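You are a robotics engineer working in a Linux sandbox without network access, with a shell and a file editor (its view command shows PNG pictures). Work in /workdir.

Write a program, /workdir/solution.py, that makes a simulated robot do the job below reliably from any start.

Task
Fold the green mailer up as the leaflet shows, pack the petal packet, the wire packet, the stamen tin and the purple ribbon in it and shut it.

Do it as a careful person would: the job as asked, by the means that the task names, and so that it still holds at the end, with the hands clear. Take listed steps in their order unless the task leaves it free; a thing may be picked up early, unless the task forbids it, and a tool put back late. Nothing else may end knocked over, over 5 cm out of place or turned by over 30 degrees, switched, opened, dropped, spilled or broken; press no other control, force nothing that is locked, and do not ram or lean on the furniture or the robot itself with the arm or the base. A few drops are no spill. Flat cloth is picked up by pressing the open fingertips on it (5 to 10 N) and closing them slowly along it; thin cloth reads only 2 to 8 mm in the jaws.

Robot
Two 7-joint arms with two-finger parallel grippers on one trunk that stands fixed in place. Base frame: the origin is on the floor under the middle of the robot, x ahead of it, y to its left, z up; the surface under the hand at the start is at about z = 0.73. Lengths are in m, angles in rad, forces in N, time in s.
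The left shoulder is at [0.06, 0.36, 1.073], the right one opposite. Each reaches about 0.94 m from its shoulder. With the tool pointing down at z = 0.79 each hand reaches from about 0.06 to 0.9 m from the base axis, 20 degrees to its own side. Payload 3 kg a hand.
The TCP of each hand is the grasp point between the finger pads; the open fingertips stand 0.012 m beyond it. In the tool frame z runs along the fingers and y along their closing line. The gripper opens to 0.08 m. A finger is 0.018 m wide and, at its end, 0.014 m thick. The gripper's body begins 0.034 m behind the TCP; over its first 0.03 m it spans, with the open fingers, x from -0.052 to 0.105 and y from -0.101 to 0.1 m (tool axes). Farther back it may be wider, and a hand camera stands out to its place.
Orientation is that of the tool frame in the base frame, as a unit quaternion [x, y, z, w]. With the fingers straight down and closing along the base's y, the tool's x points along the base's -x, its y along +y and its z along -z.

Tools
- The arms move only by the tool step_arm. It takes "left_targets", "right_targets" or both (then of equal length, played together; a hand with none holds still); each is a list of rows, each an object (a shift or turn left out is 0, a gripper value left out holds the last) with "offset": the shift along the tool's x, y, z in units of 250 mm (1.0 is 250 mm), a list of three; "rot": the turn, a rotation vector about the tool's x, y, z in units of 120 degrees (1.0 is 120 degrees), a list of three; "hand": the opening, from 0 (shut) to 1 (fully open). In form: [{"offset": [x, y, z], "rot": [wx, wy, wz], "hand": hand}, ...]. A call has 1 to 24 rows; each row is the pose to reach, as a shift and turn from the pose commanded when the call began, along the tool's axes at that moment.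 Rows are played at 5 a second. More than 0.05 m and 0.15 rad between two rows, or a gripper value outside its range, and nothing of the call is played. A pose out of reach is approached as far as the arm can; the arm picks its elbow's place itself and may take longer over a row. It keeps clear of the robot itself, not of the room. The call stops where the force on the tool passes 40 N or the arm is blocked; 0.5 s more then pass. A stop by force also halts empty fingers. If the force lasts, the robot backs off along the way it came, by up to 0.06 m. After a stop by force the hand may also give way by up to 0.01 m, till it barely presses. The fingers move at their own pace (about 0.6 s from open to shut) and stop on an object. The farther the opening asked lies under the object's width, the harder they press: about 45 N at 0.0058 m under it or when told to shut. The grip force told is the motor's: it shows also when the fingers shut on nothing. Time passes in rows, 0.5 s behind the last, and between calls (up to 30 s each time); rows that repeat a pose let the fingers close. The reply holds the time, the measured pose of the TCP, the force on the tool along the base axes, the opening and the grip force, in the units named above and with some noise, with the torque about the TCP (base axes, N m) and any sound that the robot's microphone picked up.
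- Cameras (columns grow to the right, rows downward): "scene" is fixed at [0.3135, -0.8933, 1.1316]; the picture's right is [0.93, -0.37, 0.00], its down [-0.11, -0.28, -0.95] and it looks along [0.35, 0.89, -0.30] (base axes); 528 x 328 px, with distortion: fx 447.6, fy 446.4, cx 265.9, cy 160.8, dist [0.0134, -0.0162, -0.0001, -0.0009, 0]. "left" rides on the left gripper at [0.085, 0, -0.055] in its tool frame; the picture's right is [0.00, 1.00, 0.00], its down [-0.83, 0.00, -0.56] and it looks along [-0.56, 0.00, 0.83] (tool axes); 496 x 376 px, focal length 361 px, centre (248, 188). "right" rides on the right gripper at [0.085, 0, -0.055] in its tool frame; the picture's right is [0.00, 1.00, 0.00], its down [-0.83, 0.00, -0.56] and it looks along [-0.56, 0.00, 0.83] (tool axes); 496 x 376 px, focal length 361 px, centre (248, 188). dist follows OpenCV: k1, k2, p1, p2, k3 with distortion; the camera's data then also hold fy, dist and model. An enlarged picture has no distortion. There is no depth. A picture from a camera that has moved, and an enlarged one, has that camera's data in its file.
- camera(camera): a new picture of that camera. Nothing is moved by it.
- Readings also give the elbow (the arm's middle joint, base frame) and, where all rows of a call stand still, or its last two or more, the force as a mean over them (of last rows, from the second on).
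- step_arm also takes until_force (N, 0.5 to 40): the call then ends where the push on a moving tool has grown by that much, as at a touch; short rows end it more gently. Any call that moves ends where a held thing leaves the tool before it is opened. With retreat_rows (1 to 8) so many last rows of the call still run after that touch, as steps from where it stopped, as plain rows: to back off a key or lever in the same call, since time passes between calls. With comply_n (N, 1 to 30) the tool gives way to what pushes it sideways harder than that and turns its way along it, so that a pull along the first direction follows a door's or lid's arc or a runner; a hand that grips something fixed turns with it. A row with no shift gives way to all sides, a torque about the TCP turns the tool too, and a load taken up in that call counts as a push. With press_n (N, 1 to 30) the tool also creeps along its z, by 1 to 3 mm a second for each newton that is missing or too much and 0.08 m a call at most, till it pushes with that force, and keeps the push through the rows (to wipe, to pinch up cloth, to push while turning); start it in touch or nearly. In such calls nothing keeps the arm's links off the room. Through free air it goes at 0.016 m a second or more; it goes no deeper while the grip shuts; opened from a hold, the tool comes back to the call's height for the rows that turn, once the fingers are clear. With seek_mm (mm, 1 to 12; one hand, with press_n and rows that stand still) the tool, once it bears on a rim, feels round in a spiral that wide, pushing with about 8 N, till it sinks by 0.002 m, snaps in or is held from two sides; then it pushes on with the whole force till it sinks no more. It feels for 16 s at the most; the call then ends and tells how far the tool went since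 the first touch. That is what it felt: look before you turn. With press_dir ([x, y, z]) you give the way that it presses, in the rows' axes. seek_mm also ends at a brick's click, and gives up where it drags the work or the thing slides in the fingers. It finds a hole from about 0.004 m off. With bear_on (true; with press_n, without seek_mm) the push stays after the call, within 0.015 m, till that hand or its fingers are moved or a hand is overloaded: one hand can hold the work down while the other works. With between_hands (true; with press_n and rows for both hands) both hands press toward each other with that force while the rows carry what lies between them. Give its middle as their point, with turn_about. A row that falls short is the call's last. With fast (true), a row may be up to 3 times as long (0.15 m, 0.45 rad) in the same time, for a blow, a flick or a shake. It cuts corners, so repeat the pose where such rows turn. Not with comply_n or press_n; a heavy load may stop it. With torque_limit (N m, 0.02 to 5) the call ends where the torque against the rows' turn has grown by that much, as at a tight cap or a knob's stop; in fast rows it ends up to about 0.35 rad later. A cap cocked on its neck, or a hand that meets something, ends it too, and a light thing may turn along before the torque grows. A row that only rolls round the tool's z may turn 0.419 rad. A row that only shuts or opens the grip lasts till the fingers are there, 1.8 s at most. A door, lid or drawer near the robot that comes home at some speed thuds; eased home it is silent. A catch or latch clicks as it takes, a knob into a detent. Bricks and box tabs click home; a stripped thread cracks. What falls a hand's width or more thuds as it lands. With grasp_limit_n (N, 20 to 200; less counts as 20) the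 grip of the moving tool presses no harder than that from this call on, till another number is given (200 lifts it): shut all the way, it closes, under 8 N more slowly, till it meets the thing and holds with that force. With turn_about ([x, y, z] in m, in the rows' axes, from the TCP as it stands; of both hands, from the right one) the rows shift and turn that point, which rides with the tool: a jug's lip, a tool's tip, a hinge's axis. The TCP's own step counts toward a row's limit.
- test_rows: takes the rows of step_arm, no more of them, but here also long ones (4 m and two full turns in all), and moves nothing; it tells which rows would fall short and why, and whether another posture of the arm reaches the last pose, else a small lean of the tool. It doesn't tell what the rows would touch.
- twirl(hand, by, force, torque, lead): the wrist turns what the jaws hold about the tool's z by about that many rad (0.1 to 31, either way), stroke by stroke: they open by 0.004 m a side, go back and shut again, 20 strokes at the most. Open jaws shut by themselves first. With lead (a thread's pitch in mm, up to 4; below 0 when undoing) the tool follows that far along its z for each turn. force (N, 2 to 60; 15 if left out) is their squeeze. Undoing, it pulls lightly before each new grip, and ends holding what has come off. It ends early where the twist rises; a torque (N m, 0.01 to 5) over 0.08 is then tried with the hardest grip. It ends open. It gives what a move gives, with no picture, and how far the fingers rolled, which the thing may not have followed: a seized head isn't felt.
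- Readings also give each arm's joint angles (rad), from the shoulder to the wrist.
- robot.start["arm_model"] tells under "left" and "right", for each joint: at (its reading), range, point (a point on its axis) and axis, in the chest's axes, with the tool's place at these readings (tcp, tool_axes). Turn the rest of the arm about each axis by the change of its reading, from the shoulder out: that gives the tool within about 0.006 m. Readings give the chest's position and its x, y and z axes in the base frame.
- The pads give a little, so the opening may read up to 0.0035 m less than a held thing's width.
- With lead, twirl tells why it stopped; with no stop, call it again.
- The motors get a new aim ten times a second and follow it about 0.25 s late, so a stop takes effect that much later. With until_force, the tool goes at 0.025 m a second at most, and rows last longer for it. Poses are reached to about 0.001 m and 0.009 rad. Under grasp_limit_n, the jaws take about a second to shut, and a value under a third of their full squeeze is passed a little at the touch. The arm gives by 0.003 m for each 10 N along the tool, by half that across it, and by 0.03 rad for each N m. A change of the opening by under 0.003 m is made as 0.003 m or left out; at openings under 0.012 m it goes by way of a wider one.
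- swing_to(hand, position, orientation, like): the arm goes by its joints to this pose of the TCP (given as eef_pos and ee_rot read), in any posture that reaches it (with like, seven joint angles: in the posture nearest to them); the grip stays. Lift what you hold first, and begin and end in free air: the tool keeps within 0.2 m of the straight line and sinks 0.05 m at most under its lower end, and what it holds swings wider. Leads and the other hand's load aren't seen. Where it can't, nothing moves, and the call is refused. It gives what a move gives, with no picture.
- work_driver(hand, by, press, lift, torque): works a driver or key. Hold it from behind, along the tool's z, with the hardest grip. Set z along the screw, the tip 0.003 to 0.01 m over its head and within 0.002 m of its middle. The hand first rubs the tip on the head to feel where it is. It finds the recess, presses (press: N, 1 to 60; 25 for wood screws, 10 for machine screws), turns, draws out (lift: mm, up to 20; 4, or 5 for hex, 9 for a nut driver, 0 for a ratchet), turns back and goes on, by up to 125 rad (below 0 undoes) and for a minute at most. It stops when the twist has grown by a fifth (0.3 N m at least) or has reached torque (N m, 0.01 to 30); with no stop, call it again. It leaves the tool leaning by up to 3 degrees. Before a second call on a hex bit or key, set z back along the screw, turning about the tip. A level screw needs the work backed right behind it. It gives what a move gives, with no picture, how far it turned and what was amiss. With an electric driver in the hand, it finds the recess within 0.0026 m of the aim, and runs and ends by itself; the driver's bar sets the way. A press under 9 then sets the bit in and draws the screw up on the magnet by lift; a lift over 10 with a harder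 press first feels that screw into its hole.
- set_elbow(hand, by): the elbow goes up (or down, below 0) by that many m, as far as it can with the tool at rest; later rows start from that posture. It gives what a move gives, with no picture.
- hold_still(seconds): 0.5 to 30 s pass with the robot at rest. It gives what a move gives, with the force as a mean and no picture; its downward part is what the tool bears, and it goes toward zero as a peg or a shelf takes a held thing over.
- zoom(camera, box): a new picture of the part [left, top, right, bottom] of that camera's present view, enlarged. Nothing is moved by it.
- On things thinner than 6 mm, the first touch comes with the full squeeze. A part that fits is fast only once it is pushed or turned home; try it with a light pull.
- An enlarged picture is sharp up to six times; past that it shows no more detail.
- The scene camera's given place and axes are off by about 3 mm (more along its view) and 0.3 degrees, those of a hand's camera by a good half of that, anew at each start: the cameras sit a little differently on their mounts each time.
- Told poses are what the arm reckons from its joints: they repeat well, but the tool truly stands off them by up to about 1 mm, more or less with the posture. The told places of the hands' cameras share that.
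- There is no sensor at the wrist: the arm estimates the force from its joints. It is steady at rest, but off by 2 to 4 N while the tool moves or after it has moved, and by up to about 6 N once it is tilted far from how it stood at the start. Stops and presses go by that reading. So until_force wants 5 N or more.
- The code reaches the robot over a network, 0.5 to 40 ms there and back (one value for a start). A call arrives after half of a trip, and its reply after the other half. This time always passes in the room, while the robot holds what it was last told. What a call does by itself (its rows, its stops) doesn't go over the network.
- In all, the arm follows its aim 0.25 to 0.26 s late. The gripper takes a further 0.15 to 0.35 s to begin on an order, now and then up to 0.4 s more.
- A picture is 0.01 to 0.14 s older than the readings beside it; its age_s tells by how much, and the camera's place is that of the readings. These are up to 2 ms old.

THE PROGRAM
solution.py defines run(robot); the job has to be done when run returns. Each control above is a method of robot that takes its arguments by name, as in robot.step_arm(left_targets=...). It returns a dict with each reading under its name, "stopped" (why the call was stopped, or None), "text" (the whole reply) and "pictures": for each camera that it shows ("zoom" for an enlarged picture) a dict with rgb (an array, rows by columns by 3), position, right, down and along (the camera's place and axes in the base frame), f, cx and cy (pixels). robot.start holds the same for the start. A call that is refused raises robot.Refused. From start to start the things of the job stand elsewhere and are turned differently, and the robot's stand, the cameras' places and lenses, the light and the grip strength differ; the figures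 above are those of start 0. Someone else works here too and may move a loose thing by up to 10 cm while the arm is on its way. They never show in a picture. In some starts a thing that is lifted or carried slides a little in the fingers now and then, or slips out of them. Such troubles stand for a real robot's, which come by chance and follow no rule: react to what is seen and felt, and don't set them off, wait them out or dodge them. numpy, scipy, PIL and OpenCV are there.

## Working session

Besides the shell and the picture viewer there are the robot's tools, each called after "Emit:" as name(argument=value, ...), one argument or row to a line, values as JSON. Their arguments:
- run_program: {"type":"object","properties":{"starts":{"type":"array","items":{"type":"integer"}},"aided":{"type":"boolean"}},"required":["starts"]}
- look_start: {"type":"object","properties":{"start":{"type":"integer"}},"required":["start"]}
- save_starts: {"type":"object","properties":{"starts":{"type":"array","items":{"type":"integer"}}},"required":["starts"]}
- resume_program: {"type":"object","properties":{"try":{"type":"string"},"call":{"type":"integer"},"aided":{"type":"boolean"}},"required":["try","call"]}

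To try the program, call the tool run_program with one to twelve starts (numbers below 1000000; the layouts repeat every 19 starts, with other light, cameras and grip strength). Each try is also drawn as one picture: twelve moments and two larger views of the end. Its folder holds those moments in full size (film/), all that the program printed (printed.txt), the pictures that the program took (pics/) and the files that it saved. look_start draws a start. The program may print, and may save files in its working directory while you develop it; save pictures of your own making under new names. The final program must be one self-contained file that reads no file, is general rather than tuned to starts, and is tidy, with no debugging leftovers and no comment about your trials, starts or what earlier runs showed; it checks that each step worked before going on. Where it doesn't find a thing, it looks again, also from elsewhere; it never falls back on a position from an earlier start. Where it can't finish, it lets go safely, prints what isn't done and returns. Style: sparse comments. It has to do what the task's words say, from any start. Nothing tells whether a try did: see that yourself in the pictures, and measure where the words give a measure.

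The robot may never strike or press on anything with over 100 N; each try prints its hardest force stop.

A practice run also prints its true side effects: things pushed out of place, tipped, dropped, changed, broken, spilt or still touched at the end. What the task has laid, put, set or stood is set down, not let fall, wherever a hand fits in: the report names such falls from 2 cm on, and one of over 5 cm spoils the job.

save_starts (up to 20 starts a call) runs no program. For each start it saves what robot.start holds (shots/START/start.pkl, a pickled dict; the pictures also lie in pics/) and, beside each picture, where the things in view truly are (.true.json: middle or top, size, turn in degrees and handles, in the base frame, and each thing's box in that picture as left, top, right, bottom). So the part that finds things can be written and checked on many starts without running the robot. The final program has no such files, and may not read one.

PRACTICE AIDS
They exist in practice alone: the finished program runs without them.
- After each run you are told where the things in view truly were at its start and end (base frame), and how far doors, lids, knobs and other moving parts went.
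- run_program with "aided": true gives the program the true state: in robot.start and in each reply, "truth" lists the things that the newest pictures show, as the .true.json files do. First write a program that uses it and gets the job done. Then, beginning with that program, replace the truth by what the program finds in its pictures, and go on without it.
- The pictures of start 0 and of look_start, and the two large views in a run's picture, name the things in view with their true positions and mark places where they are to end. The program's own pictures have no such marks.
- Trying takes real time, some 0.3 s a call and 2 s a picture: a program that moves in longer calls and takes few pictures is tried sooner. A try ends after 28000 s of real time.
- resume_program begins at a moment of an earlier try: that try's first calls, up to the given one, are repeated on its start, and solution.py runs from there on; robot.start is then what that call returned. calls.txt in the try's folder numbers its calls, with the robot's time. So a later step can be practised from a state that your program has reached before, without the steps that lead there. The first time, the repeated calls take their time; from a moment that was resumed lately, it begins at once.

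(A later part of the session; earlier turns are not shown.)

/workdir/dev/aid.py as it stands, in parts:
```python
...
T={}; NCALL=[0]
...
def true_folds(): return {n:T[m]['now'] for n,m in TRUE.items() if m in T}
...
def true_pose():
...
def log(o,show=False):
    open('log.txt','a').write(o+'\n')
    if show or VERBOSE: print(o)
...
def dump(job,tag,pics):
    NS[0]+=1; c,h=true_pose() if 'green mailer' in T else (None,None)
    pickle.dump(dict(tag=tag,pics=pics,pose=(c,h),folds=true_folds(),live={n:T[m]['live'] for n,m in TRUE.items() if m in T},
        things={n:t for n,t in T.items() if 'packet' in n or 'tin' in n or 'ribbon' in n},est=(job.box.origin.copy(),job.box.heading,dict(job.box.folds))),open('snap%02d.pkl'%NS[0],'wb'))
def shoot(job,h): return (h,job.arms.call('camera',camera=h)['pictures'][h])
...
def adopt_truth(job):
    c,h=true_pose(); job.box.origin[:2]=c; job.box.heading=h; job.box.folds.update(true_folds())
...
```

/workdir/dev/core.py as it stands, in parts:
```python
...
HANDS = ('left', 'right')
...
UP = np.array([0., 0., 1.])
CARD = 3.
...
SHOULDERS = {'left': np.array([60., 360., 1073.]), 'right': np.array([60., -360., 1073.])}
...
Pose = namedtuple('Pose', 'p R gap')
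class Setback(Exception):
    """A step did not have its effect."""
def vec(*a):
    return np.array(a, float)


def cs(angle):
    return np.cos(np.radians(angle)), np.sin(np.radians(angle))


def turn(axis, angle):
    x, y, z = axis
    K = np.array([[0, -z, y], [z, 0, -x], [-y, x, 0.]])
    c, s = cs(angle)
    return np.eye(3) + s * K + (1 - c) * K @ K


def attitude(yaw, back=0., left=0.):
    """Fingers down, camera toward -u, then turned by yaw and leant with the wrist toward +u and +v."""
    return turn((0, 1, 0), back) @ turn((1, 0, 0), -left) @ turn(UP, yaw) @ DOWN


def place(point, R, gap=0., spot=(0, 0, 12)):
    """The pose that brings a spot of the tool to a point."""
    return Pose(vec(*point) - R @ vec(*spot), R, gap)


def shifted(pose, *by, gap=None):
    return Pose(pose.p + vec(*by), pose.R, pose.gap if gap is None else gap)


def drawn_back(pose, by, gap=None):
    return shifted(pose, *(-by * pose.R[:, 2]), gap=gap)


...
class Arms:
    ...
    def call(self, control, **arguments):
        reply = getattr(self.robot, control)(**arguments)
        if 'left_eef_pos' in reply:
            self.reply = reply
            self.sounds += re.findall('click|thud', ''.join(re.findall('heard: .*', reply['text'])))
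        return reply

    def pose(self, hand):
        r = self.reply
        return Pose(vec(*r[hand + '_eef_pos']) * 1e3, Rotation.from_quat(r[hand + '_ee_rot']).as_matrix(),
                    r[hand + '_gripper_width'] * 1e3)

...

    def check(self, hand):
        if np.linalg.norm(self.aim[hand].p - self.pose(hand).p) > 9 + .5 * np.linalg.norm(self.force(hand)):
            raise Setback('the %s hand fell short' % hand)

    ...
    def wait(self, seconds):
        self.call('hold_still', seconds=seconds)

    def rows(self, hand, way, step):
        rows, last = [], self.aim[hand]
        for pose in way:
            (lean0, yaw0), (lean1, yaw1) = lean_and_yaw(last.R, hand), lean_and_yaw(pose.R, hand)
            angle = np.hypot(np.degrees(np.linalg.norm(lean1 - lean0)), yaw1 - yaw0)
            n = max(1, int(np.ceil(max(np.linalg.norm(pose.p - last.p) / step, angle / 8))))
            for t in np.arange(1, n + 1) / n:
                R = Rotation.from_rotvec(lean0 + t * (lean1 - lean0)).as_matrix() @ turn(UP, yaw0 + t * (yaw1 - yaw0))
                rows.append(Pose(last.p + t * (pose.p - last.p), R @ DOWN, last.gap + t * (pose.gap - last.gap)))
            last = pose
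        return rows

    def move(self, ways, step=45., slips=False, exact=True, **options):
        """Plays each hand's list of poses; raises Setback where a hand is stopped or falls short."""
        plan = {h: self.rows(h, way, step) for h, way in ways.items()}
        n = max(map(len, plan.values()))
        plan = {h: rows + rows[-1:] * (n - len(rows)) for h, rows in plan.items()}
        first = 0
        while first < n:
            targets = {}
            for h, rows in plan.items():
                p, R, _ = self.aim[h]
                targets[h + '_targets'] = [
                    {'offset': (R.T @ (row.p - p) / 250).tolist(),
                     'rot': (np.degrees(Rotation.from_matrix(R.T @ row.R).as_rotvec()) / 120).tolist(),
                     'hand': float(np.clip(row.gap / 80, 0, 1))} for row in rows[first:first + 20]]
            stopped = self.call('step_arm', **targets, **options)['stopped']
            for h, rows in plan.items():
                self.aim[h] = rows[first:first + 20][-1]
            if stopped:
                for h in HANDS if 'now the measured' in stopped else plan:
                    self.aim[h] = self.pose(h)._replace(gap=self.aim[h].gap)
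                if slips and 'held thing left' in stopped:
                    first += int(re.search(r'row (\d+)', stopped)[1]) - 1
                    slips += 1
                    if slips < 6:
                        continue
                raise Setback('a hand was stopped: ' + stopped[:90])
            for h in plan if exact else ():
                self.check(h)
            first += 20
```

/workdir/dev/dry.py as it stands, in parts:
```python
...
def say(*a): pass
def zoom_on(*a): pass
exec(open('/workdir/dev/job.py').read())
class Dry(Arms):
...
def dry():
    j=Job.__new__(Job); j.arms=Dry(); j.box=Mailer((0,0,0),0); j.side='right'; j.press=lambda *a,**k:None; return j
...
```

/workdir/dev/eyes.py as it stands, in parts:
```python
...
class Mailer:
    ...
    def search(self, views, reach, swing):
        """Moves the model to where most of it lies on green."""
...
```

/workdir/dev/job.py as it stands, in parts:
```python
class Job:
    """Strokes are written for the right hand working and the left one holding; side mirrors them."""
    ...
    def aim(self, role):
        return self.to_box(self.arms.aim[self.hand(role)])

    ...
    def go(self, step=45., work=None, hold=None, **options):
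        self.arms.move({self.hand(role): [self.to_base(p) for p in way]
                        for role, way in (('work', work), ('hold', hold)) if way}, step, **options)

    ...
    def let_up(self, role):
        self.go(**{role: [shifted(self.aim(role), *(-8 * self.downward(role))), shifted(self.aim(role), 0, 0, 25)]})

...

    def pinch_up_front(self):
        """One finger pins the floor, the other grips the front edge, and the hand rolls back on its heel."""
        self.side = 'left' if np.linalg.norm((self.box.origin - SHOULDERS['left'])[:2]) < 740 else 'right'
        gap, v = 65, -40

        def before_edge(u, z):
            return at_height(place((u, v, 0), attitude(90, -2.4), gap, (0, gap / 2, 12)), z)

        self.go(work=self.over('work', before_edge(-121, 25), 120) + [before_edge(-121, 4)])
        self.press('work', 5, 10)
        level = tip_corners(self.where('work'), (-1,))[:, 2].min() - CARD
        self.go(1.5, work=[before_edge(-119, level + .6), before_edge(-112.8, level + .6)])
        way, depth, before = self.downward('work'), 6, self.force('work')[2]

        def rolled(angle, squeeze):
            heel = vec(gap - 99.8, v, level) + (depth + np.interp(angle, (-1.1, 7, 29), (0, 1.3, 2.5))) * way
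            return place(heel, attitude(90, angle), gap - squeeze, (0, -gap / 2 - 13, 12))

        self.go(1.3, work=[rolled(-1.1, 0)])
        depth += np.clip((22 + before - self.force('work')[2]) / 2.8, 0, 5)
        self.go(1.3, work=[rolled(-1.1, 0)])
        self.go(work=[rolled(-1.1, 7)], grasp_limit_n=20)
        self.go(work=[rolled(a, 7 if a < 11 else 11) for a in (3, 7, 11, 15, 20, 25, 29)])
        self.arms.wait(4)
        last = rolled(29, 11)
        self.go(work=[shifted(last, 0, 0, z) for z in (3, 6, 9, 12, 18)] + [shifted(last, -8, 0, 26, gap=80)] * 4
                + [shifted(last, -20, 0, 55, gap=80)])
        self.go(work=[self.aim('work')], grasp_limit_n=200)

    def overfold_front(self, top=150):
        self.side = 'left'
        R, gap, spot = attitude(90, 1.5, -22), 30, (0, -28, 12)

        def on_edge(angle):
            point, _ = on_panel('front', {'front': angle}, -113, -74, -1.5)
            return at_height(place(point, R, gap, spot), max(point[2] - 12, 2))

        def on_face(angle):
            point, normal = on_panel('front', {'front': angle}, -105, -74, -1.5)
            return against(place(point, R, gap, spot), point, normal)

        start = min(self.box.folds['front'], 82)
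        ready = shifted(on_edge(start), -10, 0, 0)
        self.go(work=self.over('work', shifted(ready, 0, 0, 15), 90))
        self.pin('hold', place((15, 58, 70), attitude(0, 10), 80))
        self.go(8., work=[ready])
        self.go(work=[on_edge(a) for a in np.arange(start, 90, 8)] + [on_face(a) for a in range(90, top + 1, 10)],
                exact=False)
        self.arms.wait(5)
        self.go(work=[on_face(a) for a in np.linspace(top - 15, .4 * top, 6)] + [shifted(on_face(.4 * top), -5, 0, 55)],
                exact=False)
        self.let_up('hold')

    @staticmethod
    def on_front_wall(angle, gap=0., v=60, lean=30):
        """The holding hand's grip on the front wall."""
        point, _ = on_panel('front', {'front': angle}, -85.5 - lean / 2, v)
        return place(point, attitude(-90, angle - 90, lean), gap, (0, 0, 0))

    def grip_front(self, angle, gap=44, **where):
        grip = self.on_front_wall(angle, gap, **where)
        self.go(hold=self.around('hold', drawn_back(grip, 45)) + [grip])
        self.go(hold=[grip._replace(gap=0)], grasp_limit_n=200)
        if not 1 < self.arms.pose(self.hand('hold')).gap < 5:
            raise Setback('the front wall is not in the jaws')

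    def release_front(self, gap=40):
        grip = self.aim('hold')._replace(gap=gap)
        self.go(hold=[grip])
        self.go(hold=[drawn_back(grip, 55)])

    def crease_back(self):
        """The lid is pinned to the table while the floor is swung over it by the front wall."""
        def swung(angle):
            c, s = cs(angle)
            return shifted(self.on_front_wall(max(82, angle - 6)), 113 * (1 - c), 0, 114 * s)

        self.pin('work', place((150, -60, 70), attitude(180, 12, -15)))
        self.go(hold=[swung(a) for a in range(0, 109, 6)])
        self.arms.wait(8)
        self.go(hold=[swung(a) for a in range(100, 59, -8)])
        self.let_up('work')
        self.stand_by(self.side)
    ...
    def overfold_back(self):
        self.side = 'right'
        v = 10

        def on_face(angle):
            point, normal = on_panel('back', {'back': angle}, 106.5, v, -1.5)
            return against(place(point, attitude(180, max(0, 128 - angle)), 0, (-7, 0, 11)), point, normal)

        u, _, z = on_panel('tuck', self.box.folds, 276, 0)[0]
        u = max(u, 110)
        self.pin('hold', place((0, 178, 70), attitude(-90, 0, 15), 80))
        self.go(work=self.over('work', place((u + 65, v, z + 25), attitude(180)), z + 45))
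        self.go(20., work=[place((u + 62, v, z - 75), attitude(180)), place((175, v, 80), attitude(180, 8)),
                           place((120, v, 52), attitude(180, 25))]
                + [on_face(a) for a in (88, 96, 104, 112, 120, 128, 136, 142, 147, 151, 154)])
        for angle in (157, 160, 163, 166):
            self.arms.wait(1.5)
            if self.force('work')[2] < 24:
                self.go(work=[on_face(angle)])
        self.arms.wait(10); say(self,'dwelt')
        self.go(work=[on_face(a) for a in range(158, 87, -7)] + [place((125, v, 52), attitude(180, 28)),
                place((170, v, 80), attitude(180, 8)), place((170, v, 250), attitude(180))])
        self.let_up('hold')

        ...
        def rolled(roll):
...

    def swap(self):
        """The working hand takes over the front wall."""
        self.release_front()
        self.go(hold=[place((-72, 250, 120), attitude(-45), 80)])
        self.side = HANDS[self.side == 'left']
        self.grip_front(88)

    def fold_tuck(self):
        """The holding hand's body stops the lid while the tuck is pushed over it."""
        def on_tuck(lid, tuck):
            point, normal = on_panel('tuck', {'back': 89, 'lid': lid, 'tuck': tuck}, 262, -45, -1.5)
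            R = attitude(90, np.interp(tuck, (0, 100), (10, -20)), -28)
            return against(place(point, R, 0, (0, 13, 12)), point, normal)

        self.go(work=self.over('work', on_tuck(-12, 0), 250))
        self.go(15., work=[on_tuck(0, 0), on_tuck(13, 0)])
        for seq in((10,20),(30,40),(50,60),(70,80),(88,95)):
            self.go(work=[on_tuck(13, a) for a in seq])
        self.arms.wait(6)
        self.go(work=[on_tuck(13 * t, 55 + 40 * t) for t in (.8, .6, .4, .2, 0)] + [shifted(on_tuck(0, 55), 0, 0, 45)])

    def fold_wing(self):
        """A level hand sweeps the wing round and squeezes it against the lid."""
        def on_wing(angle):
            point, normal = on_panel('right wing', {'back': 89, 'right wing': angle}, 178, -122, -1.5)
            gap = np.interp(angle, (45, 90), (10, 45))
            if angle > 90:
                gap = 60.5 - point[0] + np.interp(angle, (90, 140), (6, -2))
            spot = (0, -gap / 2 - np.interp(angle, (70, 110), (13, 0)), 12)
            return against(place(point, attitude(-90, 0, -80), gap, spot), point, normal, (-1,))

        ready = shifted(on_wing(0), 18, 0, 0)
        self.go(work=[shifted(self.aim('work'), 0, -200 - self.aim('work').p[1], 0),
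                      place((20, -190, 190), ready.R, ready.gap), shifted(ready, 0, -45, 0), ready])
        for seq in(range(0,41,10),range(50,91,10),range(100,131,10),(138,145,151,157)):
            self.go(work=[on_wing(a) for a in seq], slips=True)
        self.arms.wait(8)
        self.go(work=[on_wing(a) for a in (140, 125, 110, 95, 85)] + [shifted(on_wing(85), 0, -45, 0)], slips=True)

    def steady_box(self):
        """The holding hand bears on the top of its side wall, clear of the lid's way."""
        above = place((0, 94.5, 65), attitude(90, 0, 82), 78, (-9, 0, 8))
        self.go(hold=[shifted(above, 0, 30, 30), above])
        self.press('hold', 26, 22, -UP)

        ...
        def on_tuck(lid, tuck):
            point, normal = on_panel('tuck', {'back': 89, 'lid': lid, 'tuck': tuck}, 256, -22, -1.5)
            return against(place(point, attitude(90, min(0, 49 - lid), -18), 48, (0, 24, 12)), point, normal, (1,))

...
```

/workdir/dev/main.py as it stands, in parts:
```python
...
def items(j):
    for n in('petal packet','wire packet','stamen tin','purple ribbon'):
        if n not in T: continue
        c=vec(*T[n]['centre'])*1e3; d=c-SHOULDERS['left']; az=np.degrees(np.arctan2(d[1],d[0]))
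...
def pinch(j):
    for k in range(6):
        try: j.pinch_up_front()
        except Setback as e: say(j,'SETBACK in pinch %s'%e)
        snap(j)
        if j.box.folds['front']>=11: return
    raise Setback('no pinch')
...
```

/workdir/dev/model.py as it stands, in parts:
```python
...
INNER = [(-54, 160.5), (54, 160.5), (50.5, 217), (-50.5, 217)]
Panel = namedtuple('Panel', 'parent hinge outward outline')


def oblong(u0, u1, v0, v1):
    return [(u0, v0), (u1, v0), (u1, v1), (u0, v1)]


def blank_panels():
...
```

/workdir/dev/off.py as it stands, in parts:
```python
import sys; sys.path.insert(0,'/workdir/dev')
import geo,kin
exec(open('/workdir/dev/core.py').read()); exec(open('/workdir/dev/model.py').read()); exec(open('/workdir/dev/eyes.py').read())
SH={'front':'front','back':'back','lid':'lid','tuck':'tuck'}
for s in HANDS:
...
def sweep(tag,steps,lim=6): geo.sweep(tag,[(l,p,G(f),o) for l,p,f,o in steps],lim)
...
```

```bash
cd /workdir; cat dev/x7.py; for s in 3 13; do cut -c1-130 runs/070_start$s/printed.txt | head -50; done
```

```text
def trial(self,tilt,squeeze,N,n,more=0,top=10):
    self.side = 'left' if np.linalg.norm((self.box.origin - SHOULDERS['left'])[:2]) < 740 else 'right'
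    gap, v = 65, -40
    def tq():
        t=self.flip()@self.box.axes.T@vec(*self.arms.reply[self.side+'_wrist_torque']); return t[1]*(-1 if self.side=='left' else 1)
    def pitch(): 
        R=self.where('work').R; return np.degrees(np.arctan2(-R[0,2],-R[2,2]))
    def st(): 
        f=T['front wall']['now']; return 'F%.0f,%.0f w%.1f/%.0f f%.1f slip%.1f u%.1f'%(*(self.force('work')-F0)[[0,2]],self.where('work').gap,self.arms.reply[self.side+'_finger_force'],f,(self.where('work').p+self.where('work').R@vec(0,self.where('work').gap/2,12))[2]-level-58*cs(f)[1],(self.box.axes.T[:2,:2]@(true_pose()[0]-self.box.origin[:2]))[0])
    def before_edge(u, z):
        return at_height(place((u, v, 0), attitude(90, -2.4), gap, (0, gap / 2, 12)), z)
    self.go(work=self.over('work', before_edge(-121, 25), 30) + [before_edge(-121, 4)])
    self.press('work', 5, 10)
    level = tip_corners(self.where('work'), (-1,))[:, 2].min() - CARD
    self.go(1.5, work=[before_edge(-119, level + .6), before_edge(-113.2, level + .6)])
    F0=self.force('work'); M0=tq(); way = self.downward('work')
    def rolled(angle,sq):
        heel = vec(gap - 100.2, v, level) + (depth + .06 * angle) * way
        return place(heel, attitude(90, angle), gap - sq, (0, -gap / 2 - 13, 12))
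    depth=N/4
    self.go(1.3, work=[rolled(tilt,0)])
    depth += np.clip((N + F0[2] - self.force('work')[2]) / 2.8, 1, 5)
    self.go(1.3, work=[rolled(tilt,0)])
    o='t%.1f s%d+%d N%d n%d'%(tilt,squeeze,more,N,n)
    try:
        self.go(work=[rolled(tilt,squeeze)], grasp_limit_n=20); o+=' | '+st()
        self.go(work=[rolled(tilt+(top-tilt)*t,squeeze+more*t) for t in np.arange(1,n+1)/n]); o+=' | '+st()
        self.arms.wait(1); o+=' | '+st()
        self.go(work=[rolled(a,squeeze+more) for a in(5,0)])
        self.go(work=[rolled(0,-2)]); self.go(work=[shifted(rolled(-1.1,-2),0,0,depth+12)])
    except Setback as e: o+=' STOP'; self.stand_by(self.side)
    print(o+' end%.1f'%T['front wall']['now'])
    if T['front wall']['now']>.5:
        self.go(work=[at_height(place((-95,v,0),attitude(90),0),z) for z in(20,5)]); self.press('work',8); self.let_up('work')
    self.go(work=[shifted(self.aim('work'),0,0,20)]); shoot(self,self.side); adopt_truth(self)
def s1(j):
    j.stand_by(*HANDS); shoot(j,'left')
    for a in CASES: trial(j,*a)
CASES=[(-2,7,22,12),(-2,7,22,3),(-2,7,22,6,4),(-2,4,22,3),(-2,10,22,3),(-2,4,16,3,4),(-1.1,7,22,3)]
t-2.0 s7+0 N22 n12 | F-7,25 w60.6/9 f0.1 slip0.5 u1.2 | F-2,13 w58.1/0 f0.0 slip12.0 u3.4 | F-2,13 w57.9/0 f0.0 slip11.9 u3.4 STOP
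t-2.0 s7+0 N22 n3 | F-4,25 w60.2/7 f0.2 slip0.2 u2.2 | F-6,17 w59.5/5 f11.3 slip0.2 u2.7 | F-5,17 w59.5/5 f11.4 slip0.0 u2.7 end0.
t-2.0 s7+4 N22 n6 | F-5,26 w60.6/11 f0.4 slip0.2 u1.6 | F-5,17 w56.5/6 f10.8 slip0.9 u4.2 | F-5,17 w56.5/6 f10.8 slip0.9 u4.2 STOP
t-2.0 s4+0 N22 n3 | F-5,22 w62.6/7 f0.1 slip0.5 u-0.0 | F-5,16 w62.1/4 f11.8 slip0.8 u0.6 | F-5,16 w62.1/4 f11.7 slip0.9 u0.7 end0
t-2.0 s10+0 N22 n3 | F-6,21 w57.8/12 f0.2 slip-0.0 u0.8 | F-2,15 w56.2/5 f11.3 slip0.1 u3.0 | F-2,15 w56.2/5 f11.3 slip0.1 u3.3 ST
t-2.0 s4+4 N16 n3 | F-2,19 w61.6/4 f0.2 slip0.1 u4.2 | F-3,11 w60.2/12 f12.0 slip0.1 u4.4 | F-3,10 w60.2/12 f11.9 slip0.2 u4.4 STO
t-1.1 s7+0 N22 n3 | F-4,20 w60.5/11 f0.0 slip0.5 u2.4 | F-6,17 w59.8/8 f11.3 slip0.7 u2.6 | F-6,17 w59.8/8 f11.3 slip0.7 u2.7 STOP
t-2.0 s7+0 N22 n12 | F-3,22 w60.8/11 f0.1 slip0.4 u1.5 | F-4,15 w59.6/6 f11.7 slip0.7 u2.6 | F-4,15 w59.6/6 f11.7 slip0.7 u2.7 end
t-2.0 s7+0 N22 n3 | F-8,25 w60.0/11 f0.3 slip0.5 u1.5 | F-3,14 w58.8/5 f11.6 slip0.7 u3.2 | F-3,15 w58.8/5 f11.5 slip0.7 u3.2 STOP
t-2.0 s7+4 N22 n6 | F-3,22 w61.0/11 f0.1 slip0.4 u2.1 STOP end0.1
t-2.0 s4+0 N22 n3 | F-4,22 w63.2/9 f0.0 slip0.2 u1.7 | F-3,16 w62.0/5 f11.4 slip0.2 u2.0 | F-3,16 w62.0/5 f11.2 slip0.4 u2.0 STOP 
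t-2.0 s10+0 N22 n3 | F-7,23 w56.8/10 f0.3 slip0.3 u0.9 STOP end0.5
t-2.0 s4+4 N16 n3 | F-3,19 w62.2/6 f0.3 slip0.1 u1.4 STOP end0.2
t-1.1 s7+0 N22 n3 | F-4,23 w62.2/14 f0.2 slip0.4 u1.1 | F-4,20 w61.6/11 f11.7 slip0.4 u1.6 | F-4,20 w61.6/11 f11.6 slip0.5 u1.6 ST
```

```bash
cd /workdir; python3 - <<'E'
import json,glob,numpy as np
L=json.load(open('dev/leaflets.json')); print(str(L)[:500])
for s in range(19):
    D={}
    for f in glob.glob('shots/%d/pics/*.true.json'%s):
        d=json.load(open(f)); d=d if isinstance(d,list) else d.get('things',d)
        for t in d: D[t['name']]=t
    if s==0: print([ (k,v) for k,v in D.items() if 'wire' in k or 'board' in k or 'leaf' in k]); print(list(D))
    print(s,' '.join('%s(%.0f,%.0f|%s)'%(n[:4],*(np.array(D[n]['centre'][:2])*1e3),D[n].get('yaw')) for n in('petal packet','wire packet','stamen tin','purple ribbon') if n in D))
E
```

```text
[[849.9635069539049, -269.2468656604582, -10.000093774671507], [868.359434352489, -231.09324027947616, -1.117698991798311], [774.7216946835335, -184.32889675320428, -0.0631341689825925], [940.1151877271056, -259.99329504862067, -4.7933336410655505], [873.5815612485374, -134.91747362396777, 0.4416298459271865], [697.0430371032814, -84.605073325352, 8.308077333035515], [730.5482545955306, -52.12152175714664, -17.924982529400708], [831.037771054962, -236.58982078585555, 17.062912652224185], [863.19
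[('wire packet', {'name': 'wire packet', 'centre': [0.743, 0.28, 0.744], 'size': [0.085, 0.026, 0.017], 'yaw': 120.0, 'tilt': 0, 'foot_top_z': [0.736, 0.753], 'box': [220, 267, 284, 308]})]
['green mailer', 'petal packet', 'green mailer inside', 'wire packet', 'stamen tin', 'purple ribbon', 'green mailer right back ear', 'green mailer right lid wing', 'green mailer back wall', 'green mailer right outer wall', 'green mailer lid', 'green mailer right wall top', 'green mailer right inner wall', 'green mailer tuck flap', 'green mailer right front ear', 'green mailer left lid wing']
0 peta(670,237|120.0) wire(743,280|120.0) stam(741,117|30.0) purp(814,160|-150.0)
1 peta(514,221|114.0) wire(592,255|114.0) stam(571,93|24.0) purp(649,127|-156.0)
2 peta(627,223|-23.0) wire(594,145|-23.0) stam(498,278|-113.0) purp(465,199|67.0)
3 peta(742,116|-96.0) wire(657,125|-96.0) stam(755,256|174.0) purp(671,264|-6.0)
4 peta(691,232|-139.0) wire(636,297|-139.0) stam(797,324|131.0) purp(742,388|-49.0)
5 peta(581,179|-94.0) wire(496,185|-94.0) stam(590,319|176.0) purp(505,324|-4.0)
6 peta(659,260|-79.0) wire(576,243|-79.0) stam(631,398|-169.0) purp(548,381|11.0)
7 peta(599,180|164.0) wire(623,262|164.0) stam(734,141|74.0) purp(757,223|-106.0)
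8 peta(739,250|-11.0) wire(723,167|-11.0) stam(601,276|-101.0) purp(586,193|79.0)
9 peta(519,257|108.0) wire(600,283|108.0) stam(561,123|18.0) purp(642,149|-162.0)
10 peta(577,74|171.0) wire(590,158|171.0) stam(716,52|81.0) purp(729,136|-99.0)
11 peta(578,128|-105.0) wire(496,149|-105.0) stam(613,263|165.0) purp(531,285|-15.0)
12 peta(644,86|-94.0) wire(559,92|-94.0) stam(653,226|176.0) purp(568,231|-4.0)
13 peta(396,345|83.0) wire(481,335|83.0) stam(380,206|-7.0) purp(464,196|173.0)
14 peta(615,79|-162.0) wire(589,160|-162.0) stam(748,122|108.0) purp(722,203|-72.0)
15 peta(674,201|-16.0) wire(650,119|-16.0) stam(539,240|-106.0) purp(516,158|74.0)
16 peta(840,80|-87.0) wire(755,75|-87.0) stam(833,220|-177.0) purp(748,215|3.0)
17 peta(616,200|162.0) wire(643,280|162.0) stam(749,156|72.0) purp(775,236|-108.0)
18 peta(606,288|66.0) wire(684,253|66.0) stam(549,161|-24.0) purp(626,126|156.0)
```

```bash
cd /workdir; python3 - <<'E'
import re
s=open('dev/core.py').read()
a=s.index('    def move(self, ways')
s=s[:a]+'''    def move(self, ways, step=45., slips=False, exact=True, **options):
        """Plays each hand's list of poses; raises Setback where a hand is stopped or falls far short."""
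        hitches = 0
        while any(ways.values()):
            plan = {h: self.rows(h, way, step) for h, way in ways.items()}
            n = max(map(len, plan.values()))
            plan = {h: rows + rows[-1:] * (n - len(rows)) for h, rows in plan.items()}
            targets = {}
            for h, rows in plan.items():
                p, R, _ = self.aim[h]
                targets[h + '_targets'] = [
                    {'offset': (R.T @ (row.p - p) / 250).tolist(),
                     'rot': (np.degrees(Rotation.from_matrix(R.T @ row.R).as_rotvec()) / 120).tolist(),
                     'hand': float(np.clip(row.gap / 80, 0, 1))} for row in rows[:22]]
            reply = self.call('step_arm', **targets, **options)
            stopped, short = reply['stopped'], dict(re.findall(r'(\\w+) hand out of reach.*?row (\\d+)', reply['text']))
            row = re.search(r'row (\\d+)', stopped or '')
            played = min(n, 22, *map(int, short.values()), int(row[1]) if row else n)
            for h, rows in plan.items():
                self.aim[h] = rows[played - 1]
                if exact and not stopped:
                    self.check(h, 25 if h in short else 9)
            for h in (HANDS if 'now the measured' in stopped else plan) if stopped else short:
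                self.aim[h] = self.pose(h)._replace(gap=self.aim[h].gap)
            if stopped:
                hitches += 1
                if not slips or 'held thing left' not in stopped or hitches > 5:
                    raise Setback('a hand was stopped: ' + stopped[:90])
                played -= 1
            ways = {h: rows[played:] for h, rows in plan.items()}

'''
s=s.replace('''    def check(self, hand):
        if np.linalg.norm(self.aim[hand].p - self.pose(hand).p) > 9 + .5''','''    def check(self, hand, slack=9):
        if np.linalg.norm(self.aim[hand].p - self.pose(hand).p) > slack + .5''')
s=s.replace("n = max(1, int(np.ceil(max(np.linalg.norm(pose.p - last.p) / step, angle / 8))))","n = max(1, int(np.ceil(max(np.linalg.norm(pose.p - last.p) / step, angle / 8) - .01)))")
open('dev/core.py','w').write(s)

s=open('dev/model.py').read()
s=s.replace("Panel = namedtuple('Panel', 'parent hinge outward outline')\n","""Panel = namedtuple('Panel', 'parent hinge outward outline')
Item = namedtuple('Item', 'hue size berth roll pitch')
ITEMS = {'petal packet': Item(354, (70, 45, 18), (-2, -50), 20, 8),
         'wire packet': Item(217, (85, 26, 17), (0, 52), -10, 8),
         'stamen tin': Item(48, (43, 43, 18), (17, 14), 0, 17),
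         'purple ribbon': Item(265, (40, 40, 18), (-26, -2), 0, 8)}
""")
open('dev/model.py','w').write(s)

s=open('dev/job.py').read()
s=s.replace("self.arms.wait(10); say(self,'dwelt')","self.arms.wait(10)")
s=s.replace("""    def overfold_front(self, top=150):
        self.side = 'left'""","""    def overfold_front(self, top=150):
        self.side = 'right' if self.box.heading > 12 else 'left'""")
s=s.replace("    def pinch_up_front(self):","    def pinch_up_front(self, first=7, then=11):")
s=s.replace("rolled(-1.1, 7)]","rolled(-1.1, first)]").replace("rolled(a, 7 if a < 11 else 11)","rolled(a, first if a < 11 else then)")
s=s.replace("""        self.arms.wait(4)
        last = rolled(29, 11)
        self.go(work=[shifted(last, 0, 0, z) for z in (3, 6, 9, 12, 18)] + [shifted(last, -8, 0, 26, gap=80)] * 4
""","""        self.arms.wait(4)
        last = shifted(rolled(29, then), *(-depth * (way + UP)))
        self.go(work=[shifted(last, *(max(0, depth - z) * (way + UP) + z * UP)) for z in (3, 6, 9, 12, 18)]
                + [shifted(last, -8, 0, 26, gap=80)] * 4
""")
s=s.replace("""    def swap(self):
        \"\"\"The working hand takes over the front wall.\"\"\"
        self.release_front()
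        self.go(hold=[place((-72, 250, 120), attitude(-45), 80)])
        self.side = HANDS[self.side == 'left']
        self.grip_front(88)
""",'''    @staticmethod
    def grasp_for(item, top, yaw):
        """The left hand's pose at an item, and that pose in the item's own frame with the hand not rolled."""
        reach = (top - SHOULDERS['left'])[:2]
        bearing = np.degrees(np.arctan2(reach[1], reach[0]))
        off = 0 if item.size[0] == item.size[1] else (yaw - bearing + 100) % 180 - 100
        lean = np.degrees(np.arcsin(np.clip((np.linalg.norm(reach) - 770) / 270, 0, .5)))
        c, s = cs(off)
        roll = np.clip(lean * s, -10, 10)
        pitch = np.clip((lean - roll * s) / max(c, .3), item.pitch, 24)
        tips, gap, A = vec(0, 0, -9 - abs(roll) / 4), item.size[1] + 26, turn(UP, bearing + off)
        return place(top + tips, A @ attitude(0, -pitch, roll), gap), place(tips, attitude(0, -pitch), 0)

    @staticmethod
    def berth_for(item, held):
        """The hand's pose for setting an item down: a packet on its inner edge, a round thing between them."""
        _, width, height = item.size
        X, edge = turn((1, 0, 0), -item.roll), vec(0, np.sign(item.roll) * width / 2, -height)
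        palm = (held.p + held.R @ vec(21, 0, -34))[2] + height
        z = CARD + 2 if item.roll else max(15, 63.5 - palm)
        return Pose(vec(*item.berth, z) + (0, edge[1], 0) + X @ (held.p - edge), X @ held.R, 0)
''')
s=s.replace("""        for seq in((10,20),(30,40),(50,60),(70,80),(88,95)):
            self.go(work=[on_tuck(13, a) for a in seq])
""","""        self.go(work=[on_tuck(13, a) for a in (10, 20, 30, 40, 50, 60, 70, 80, 88, 95)])
""")
s=s.replace("""        for seq in(range(0,41,10),range(50,91,10),range(100,131,10),(138,145,151,157)):
            self.go(work=[on_wing(a) for a in seq], slips=True)
""","""        self.go(work=[on_wing(a) for a in (*range(0, 131, 10), 138, 145, 151, 157)], slips=True)
""")
open('dev/job.py','w').write(s)

s=open('dev/main.py').read()
s=s.replace("""        try: j.pinch_up_front()
""","""        sq=((7,11),(4,9),(5,12))[(k+int(j.box.heading))%3]; log('SQ %s'%(sq,))
        try: j.pinch_up_front(*sq)
""").replace("for k in range(6):","for k in range(9):")
s+='''
def things(j):
    return {n:(vec(*T[n]['centre'][:2],T[n]['foot_top_z'][1])*1e3,T[n]['yaw']) for n in ITEMS if n in T}
def pack(j):
    j.side='right'; A=j.arms
    A.move({'left':[place((520,220,1060),attitude(0),80,(0,0,0))]*3}); dump(j,'survey',[shoot(j,'left')])
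    for n,item in ITEMS.items():
        G,held=j.grasp_for(item,*things(j)[n]); P=drawn_back(G,70)
        A.move({'left':[shifted(P,0,0,60)]+[P]*3}); dump(j,n,[shoot(j,'left')])
        G,held=j.grasp_for(item,*things(j)[n])
        A.move({'left':[drawn_back(G,25)]}); A.move({'left':[G]},10,until_force=8)
        G=G._replace(gap=0); A.move({'left':[G]},grasp_limit_n=30); A.move({'left':[shifted(G,0,0,36)]},15)
        B=j.berth_for(item,held); level=held._replace(p=vec(-30,270,62))
        j.go(30.,hold=[level]); dump(j,'boxview',[shoot(j,'right')]); adopt_truth(j)
        j.go(25.,hold=[shifted(level,0,-90,42),Pose(vec(B.p[0]-12,B.p[1],104),held.R,0),drawn_back(B,45)._replace(p=B.p+(-6,0,45))]); j.go(9.,hold=[B]); say(j,'at berth')
        B=B._replace(gap=item.size[1]+6); j.go(hold=[B]*3); j.go(hold=[drawn_back(B,20),shifted(drawn_back(B,20),-15,0,70),place((-70,0,150),attitude(0),80)])
        dump(j,'packed',[shoot(j,'left'),shoot(j,'right')]); c,h=true_pose()
        log('%s at %s tilt %s yaw %.0f'%(n,(turn(UP,-h)@(vec(*T[n]['centre'])*1e3-vec(*c,730))).round(1),T[n]['tilt'],T[n]['yaw']-h),True)
        j.go(hold=[place((-70,270,150),attitude(0),80)])
def prep(j):
    j.side='left'; j.grip_front(89,24,v=36,lean=41)
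def snapw(j): dump(j,'here',[shoot(j,h) for h in HANDS]); j.box.folds.update(true_folds())
def handover(j):
    j.side='right'; j.steady_box(); say(j,'steady'); j.side='left'; j.release_front(24); j.side='right'
def off(j):
    j.let_up('hold'); j.go(hold=[shifted(j.aim('hold'),0,60,40)]); j.arms.wait(10)
'''
open('dev/main.py','w').write(s)
E
cat > /tmp/t.py <<'E'
exec(open('/workdir/dev/dry.py').read())
F={'front':90,'back':90}
for s in HANDS: F.update({s+' front ear':90,s+' back ear':90,s+' outer':90,s+' top':90,s+' inner':90})
geo.MIRRORED[0]=True
for n,it in ITEMS.items():
  for top in (vec(600,200,754),vec(900,80,754)):
    G,held=Job.grasp_for(it,top,-20); B=Job.berth_for(it,held); print(n,B.p.round(1))
    sweep('  ',[('B',B._replace(gap=it.size[1]+6),F,None),('up',drawn_back(B,20,it.size[1]+6),F,None),('in',B._replace(p=B.p+(-6,0,45),gap=it.size[1]),F,None)],5)
    kin.reach('  ',[(B,None)],{'a':(.512,-.26,0),'b':(.512,-.22,0)})
E
python3 /tmp/t.py
```

```text
petal packet [ -3.7 -41.5  32.3]Traceback (most recent call last):
  File "/tmp/t.py", line 8, in <module>
    sweep('  ',[('B',B._replace(gap=it.size[1]+6),F,None),('up',drawn_back(B,20,it.size[1]+6),F,None),('in',B._replace(p=B.p+(-6,0,45),gap=it.size[1]),F,None)],5)
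    ~~~~~^^^^^^^^^^^^^^^^^^^^^^^^^^^^^^^^^^^^^^^^^^^^^^^^^^^^^^^^^^^^^^^^^^^^^^^^^^^^^^^^^^^^^^^^^^^^^^^^^^^^^^^^^^^^^^^^^^^^^^^^^^^^^^^^^^^^^^^^^^^^^^^^^^^^^^^^^
  File "<string>", line 8, in sweep
TypeError: 'Pose' object is not callable
```

```bash
cd /workdir; sed -i 's/G,held=/GG,held=/' /tmp/t.py; python3 /tmp/t.py
```

```text
petal packet [ -3.7 -41.5  32.3]
  : tip-/base 4.2@B[B..B]
   reach: ok
petal packet [ -6.9 -41.9  31.3]
  : body/front -1.5@B[B..up]; tip-/base 2.5@B[B..B]
   reach: ok
wire packet [-1.7 48.3 26.8]
  : body/ltop 4.6@B[B..B]; fl-/lin 3.3@B[B..B]
   reach: ok
wire packet [-4.9 48.5 25.8]
  : body/front 0.9@B[B..up]; body/lfe 0.7@B[B..B]; body/lout -0.2@B[B..B]; body/ltop -1.2@B[B..B]; body/lin -0.5@B[B..B]; tip+/base 4.5@B[B..B]; fl-/lin 2.3@B[B..B]
   reach: ok
stamen tin [13.5 14.  37.1]
  : body/lout 4.6@B[B..B]; body/ltop 3.1@B[B..B]; body/lin 4.6@B[B..B]; box/lid 4.9@B[B..B]
   reach: ok
stamen tin [12.1 14.  41. ]
  : body/lout 4.8@B[B..B]; body/ltop 3.3@B[B..B]; body/lin 4.8@B[B..B]
   reach: ok
purple ribbon [-27.7  -2.   35.9]
  : 
   reach: ok
purple ribbon [-30.9  -2.   41. ]
  : fl+/front 4.0@B[B..B]; fl-/front 4.0@B[B..B]
   reach: ok
```

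```bash
cd /workdir; python3 - <<'E'
s=open('dev/job.py').read()
s=s.replace("""        palm = (held.p + held.R @ vec(21, 0, -34))[2] + height
        z = CARD + 2 if item.roll else max(15, 63.5 - palm)
        return Pose(vec(*item.berth, z) + (0, edge[1], 0) + X @ (held.p - edge), X @ held.R, 0)
""","""        sunk = 34 - (held.p + held.R @ vec(21, 0, -34))[2]
        offset = vec(.6 * sunk, edge[1], 5 + .5 * sunk) if item.roll else max(15, 11.5 + sunk) * UP
        return Pose(vec(*item.berth, 0) + offset + X @ (held.p - edge), X @ held.R, 0)
""")
open('dev/job.py','w').write(s)
E
python3 /tmp/t.py | grep -v reach
dev/b "calib,plan,pinch,first_front,snap,hoist,snap,J.overfold_front,snap,J.overfold_back,snap,shift,snap1,J.fold_back_ear,snap1,J.fold_front_ear,snap1,side1,J.lock_side,snap1,J.release_front,snap,'left',grip,J.fold_back_ear,snap1,J.fold_front_ear,snap1,side2,J.lock_side,J.release_front,snap,pack,snap,prep,J.fold_tuck,snapw,J.fold_wing,handover,J.fold_wing,snapw,J.close_lid,off,snap"
```

```text
petal packet [ -3.4 -41.5  32.5]
  : tip-/base 4.4@B[B..B]
petal packet [ -1.1 -41.9  36.1]
  : body/front -0.4@B[B..up]
wire packet [-1.4 48.3 27. ]
  : body/ltop 4.8@B[B..B]; fl-/lin 3.3@B[B..B]
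wire packet [ 0.9 48.5 30.6]
  : body/lout 2.9@B[B..B]; body/ltop 0.8@B[B..B]; body/lin 1.9@B[B..B]; fl-/ltop 4.6@B[B..B]; fl-/lin 2.3@B[B..B]
stamen tin [13.5 14.  37.1]
  : body/lout 4.6@B[B..B]; body/ltop 3.1@B[B..B]; body/lin 4.6@B[B..B]; box/lid 4.9@B[B..B]
stamen tin [12.1 14.  41. ]
  : body/lout 4.8@B[B..B]; body/ltop 3.3@B[B..B]; body/lin 4.8@B[B..B]
purple ribbon [-27.7  -2.   35.9]
  : 
purple ribbon [-30.9  -2.   41. ]
  : fl+/front 4.0@B[B..B]; fl-/front 4.0@B[B..B]
```

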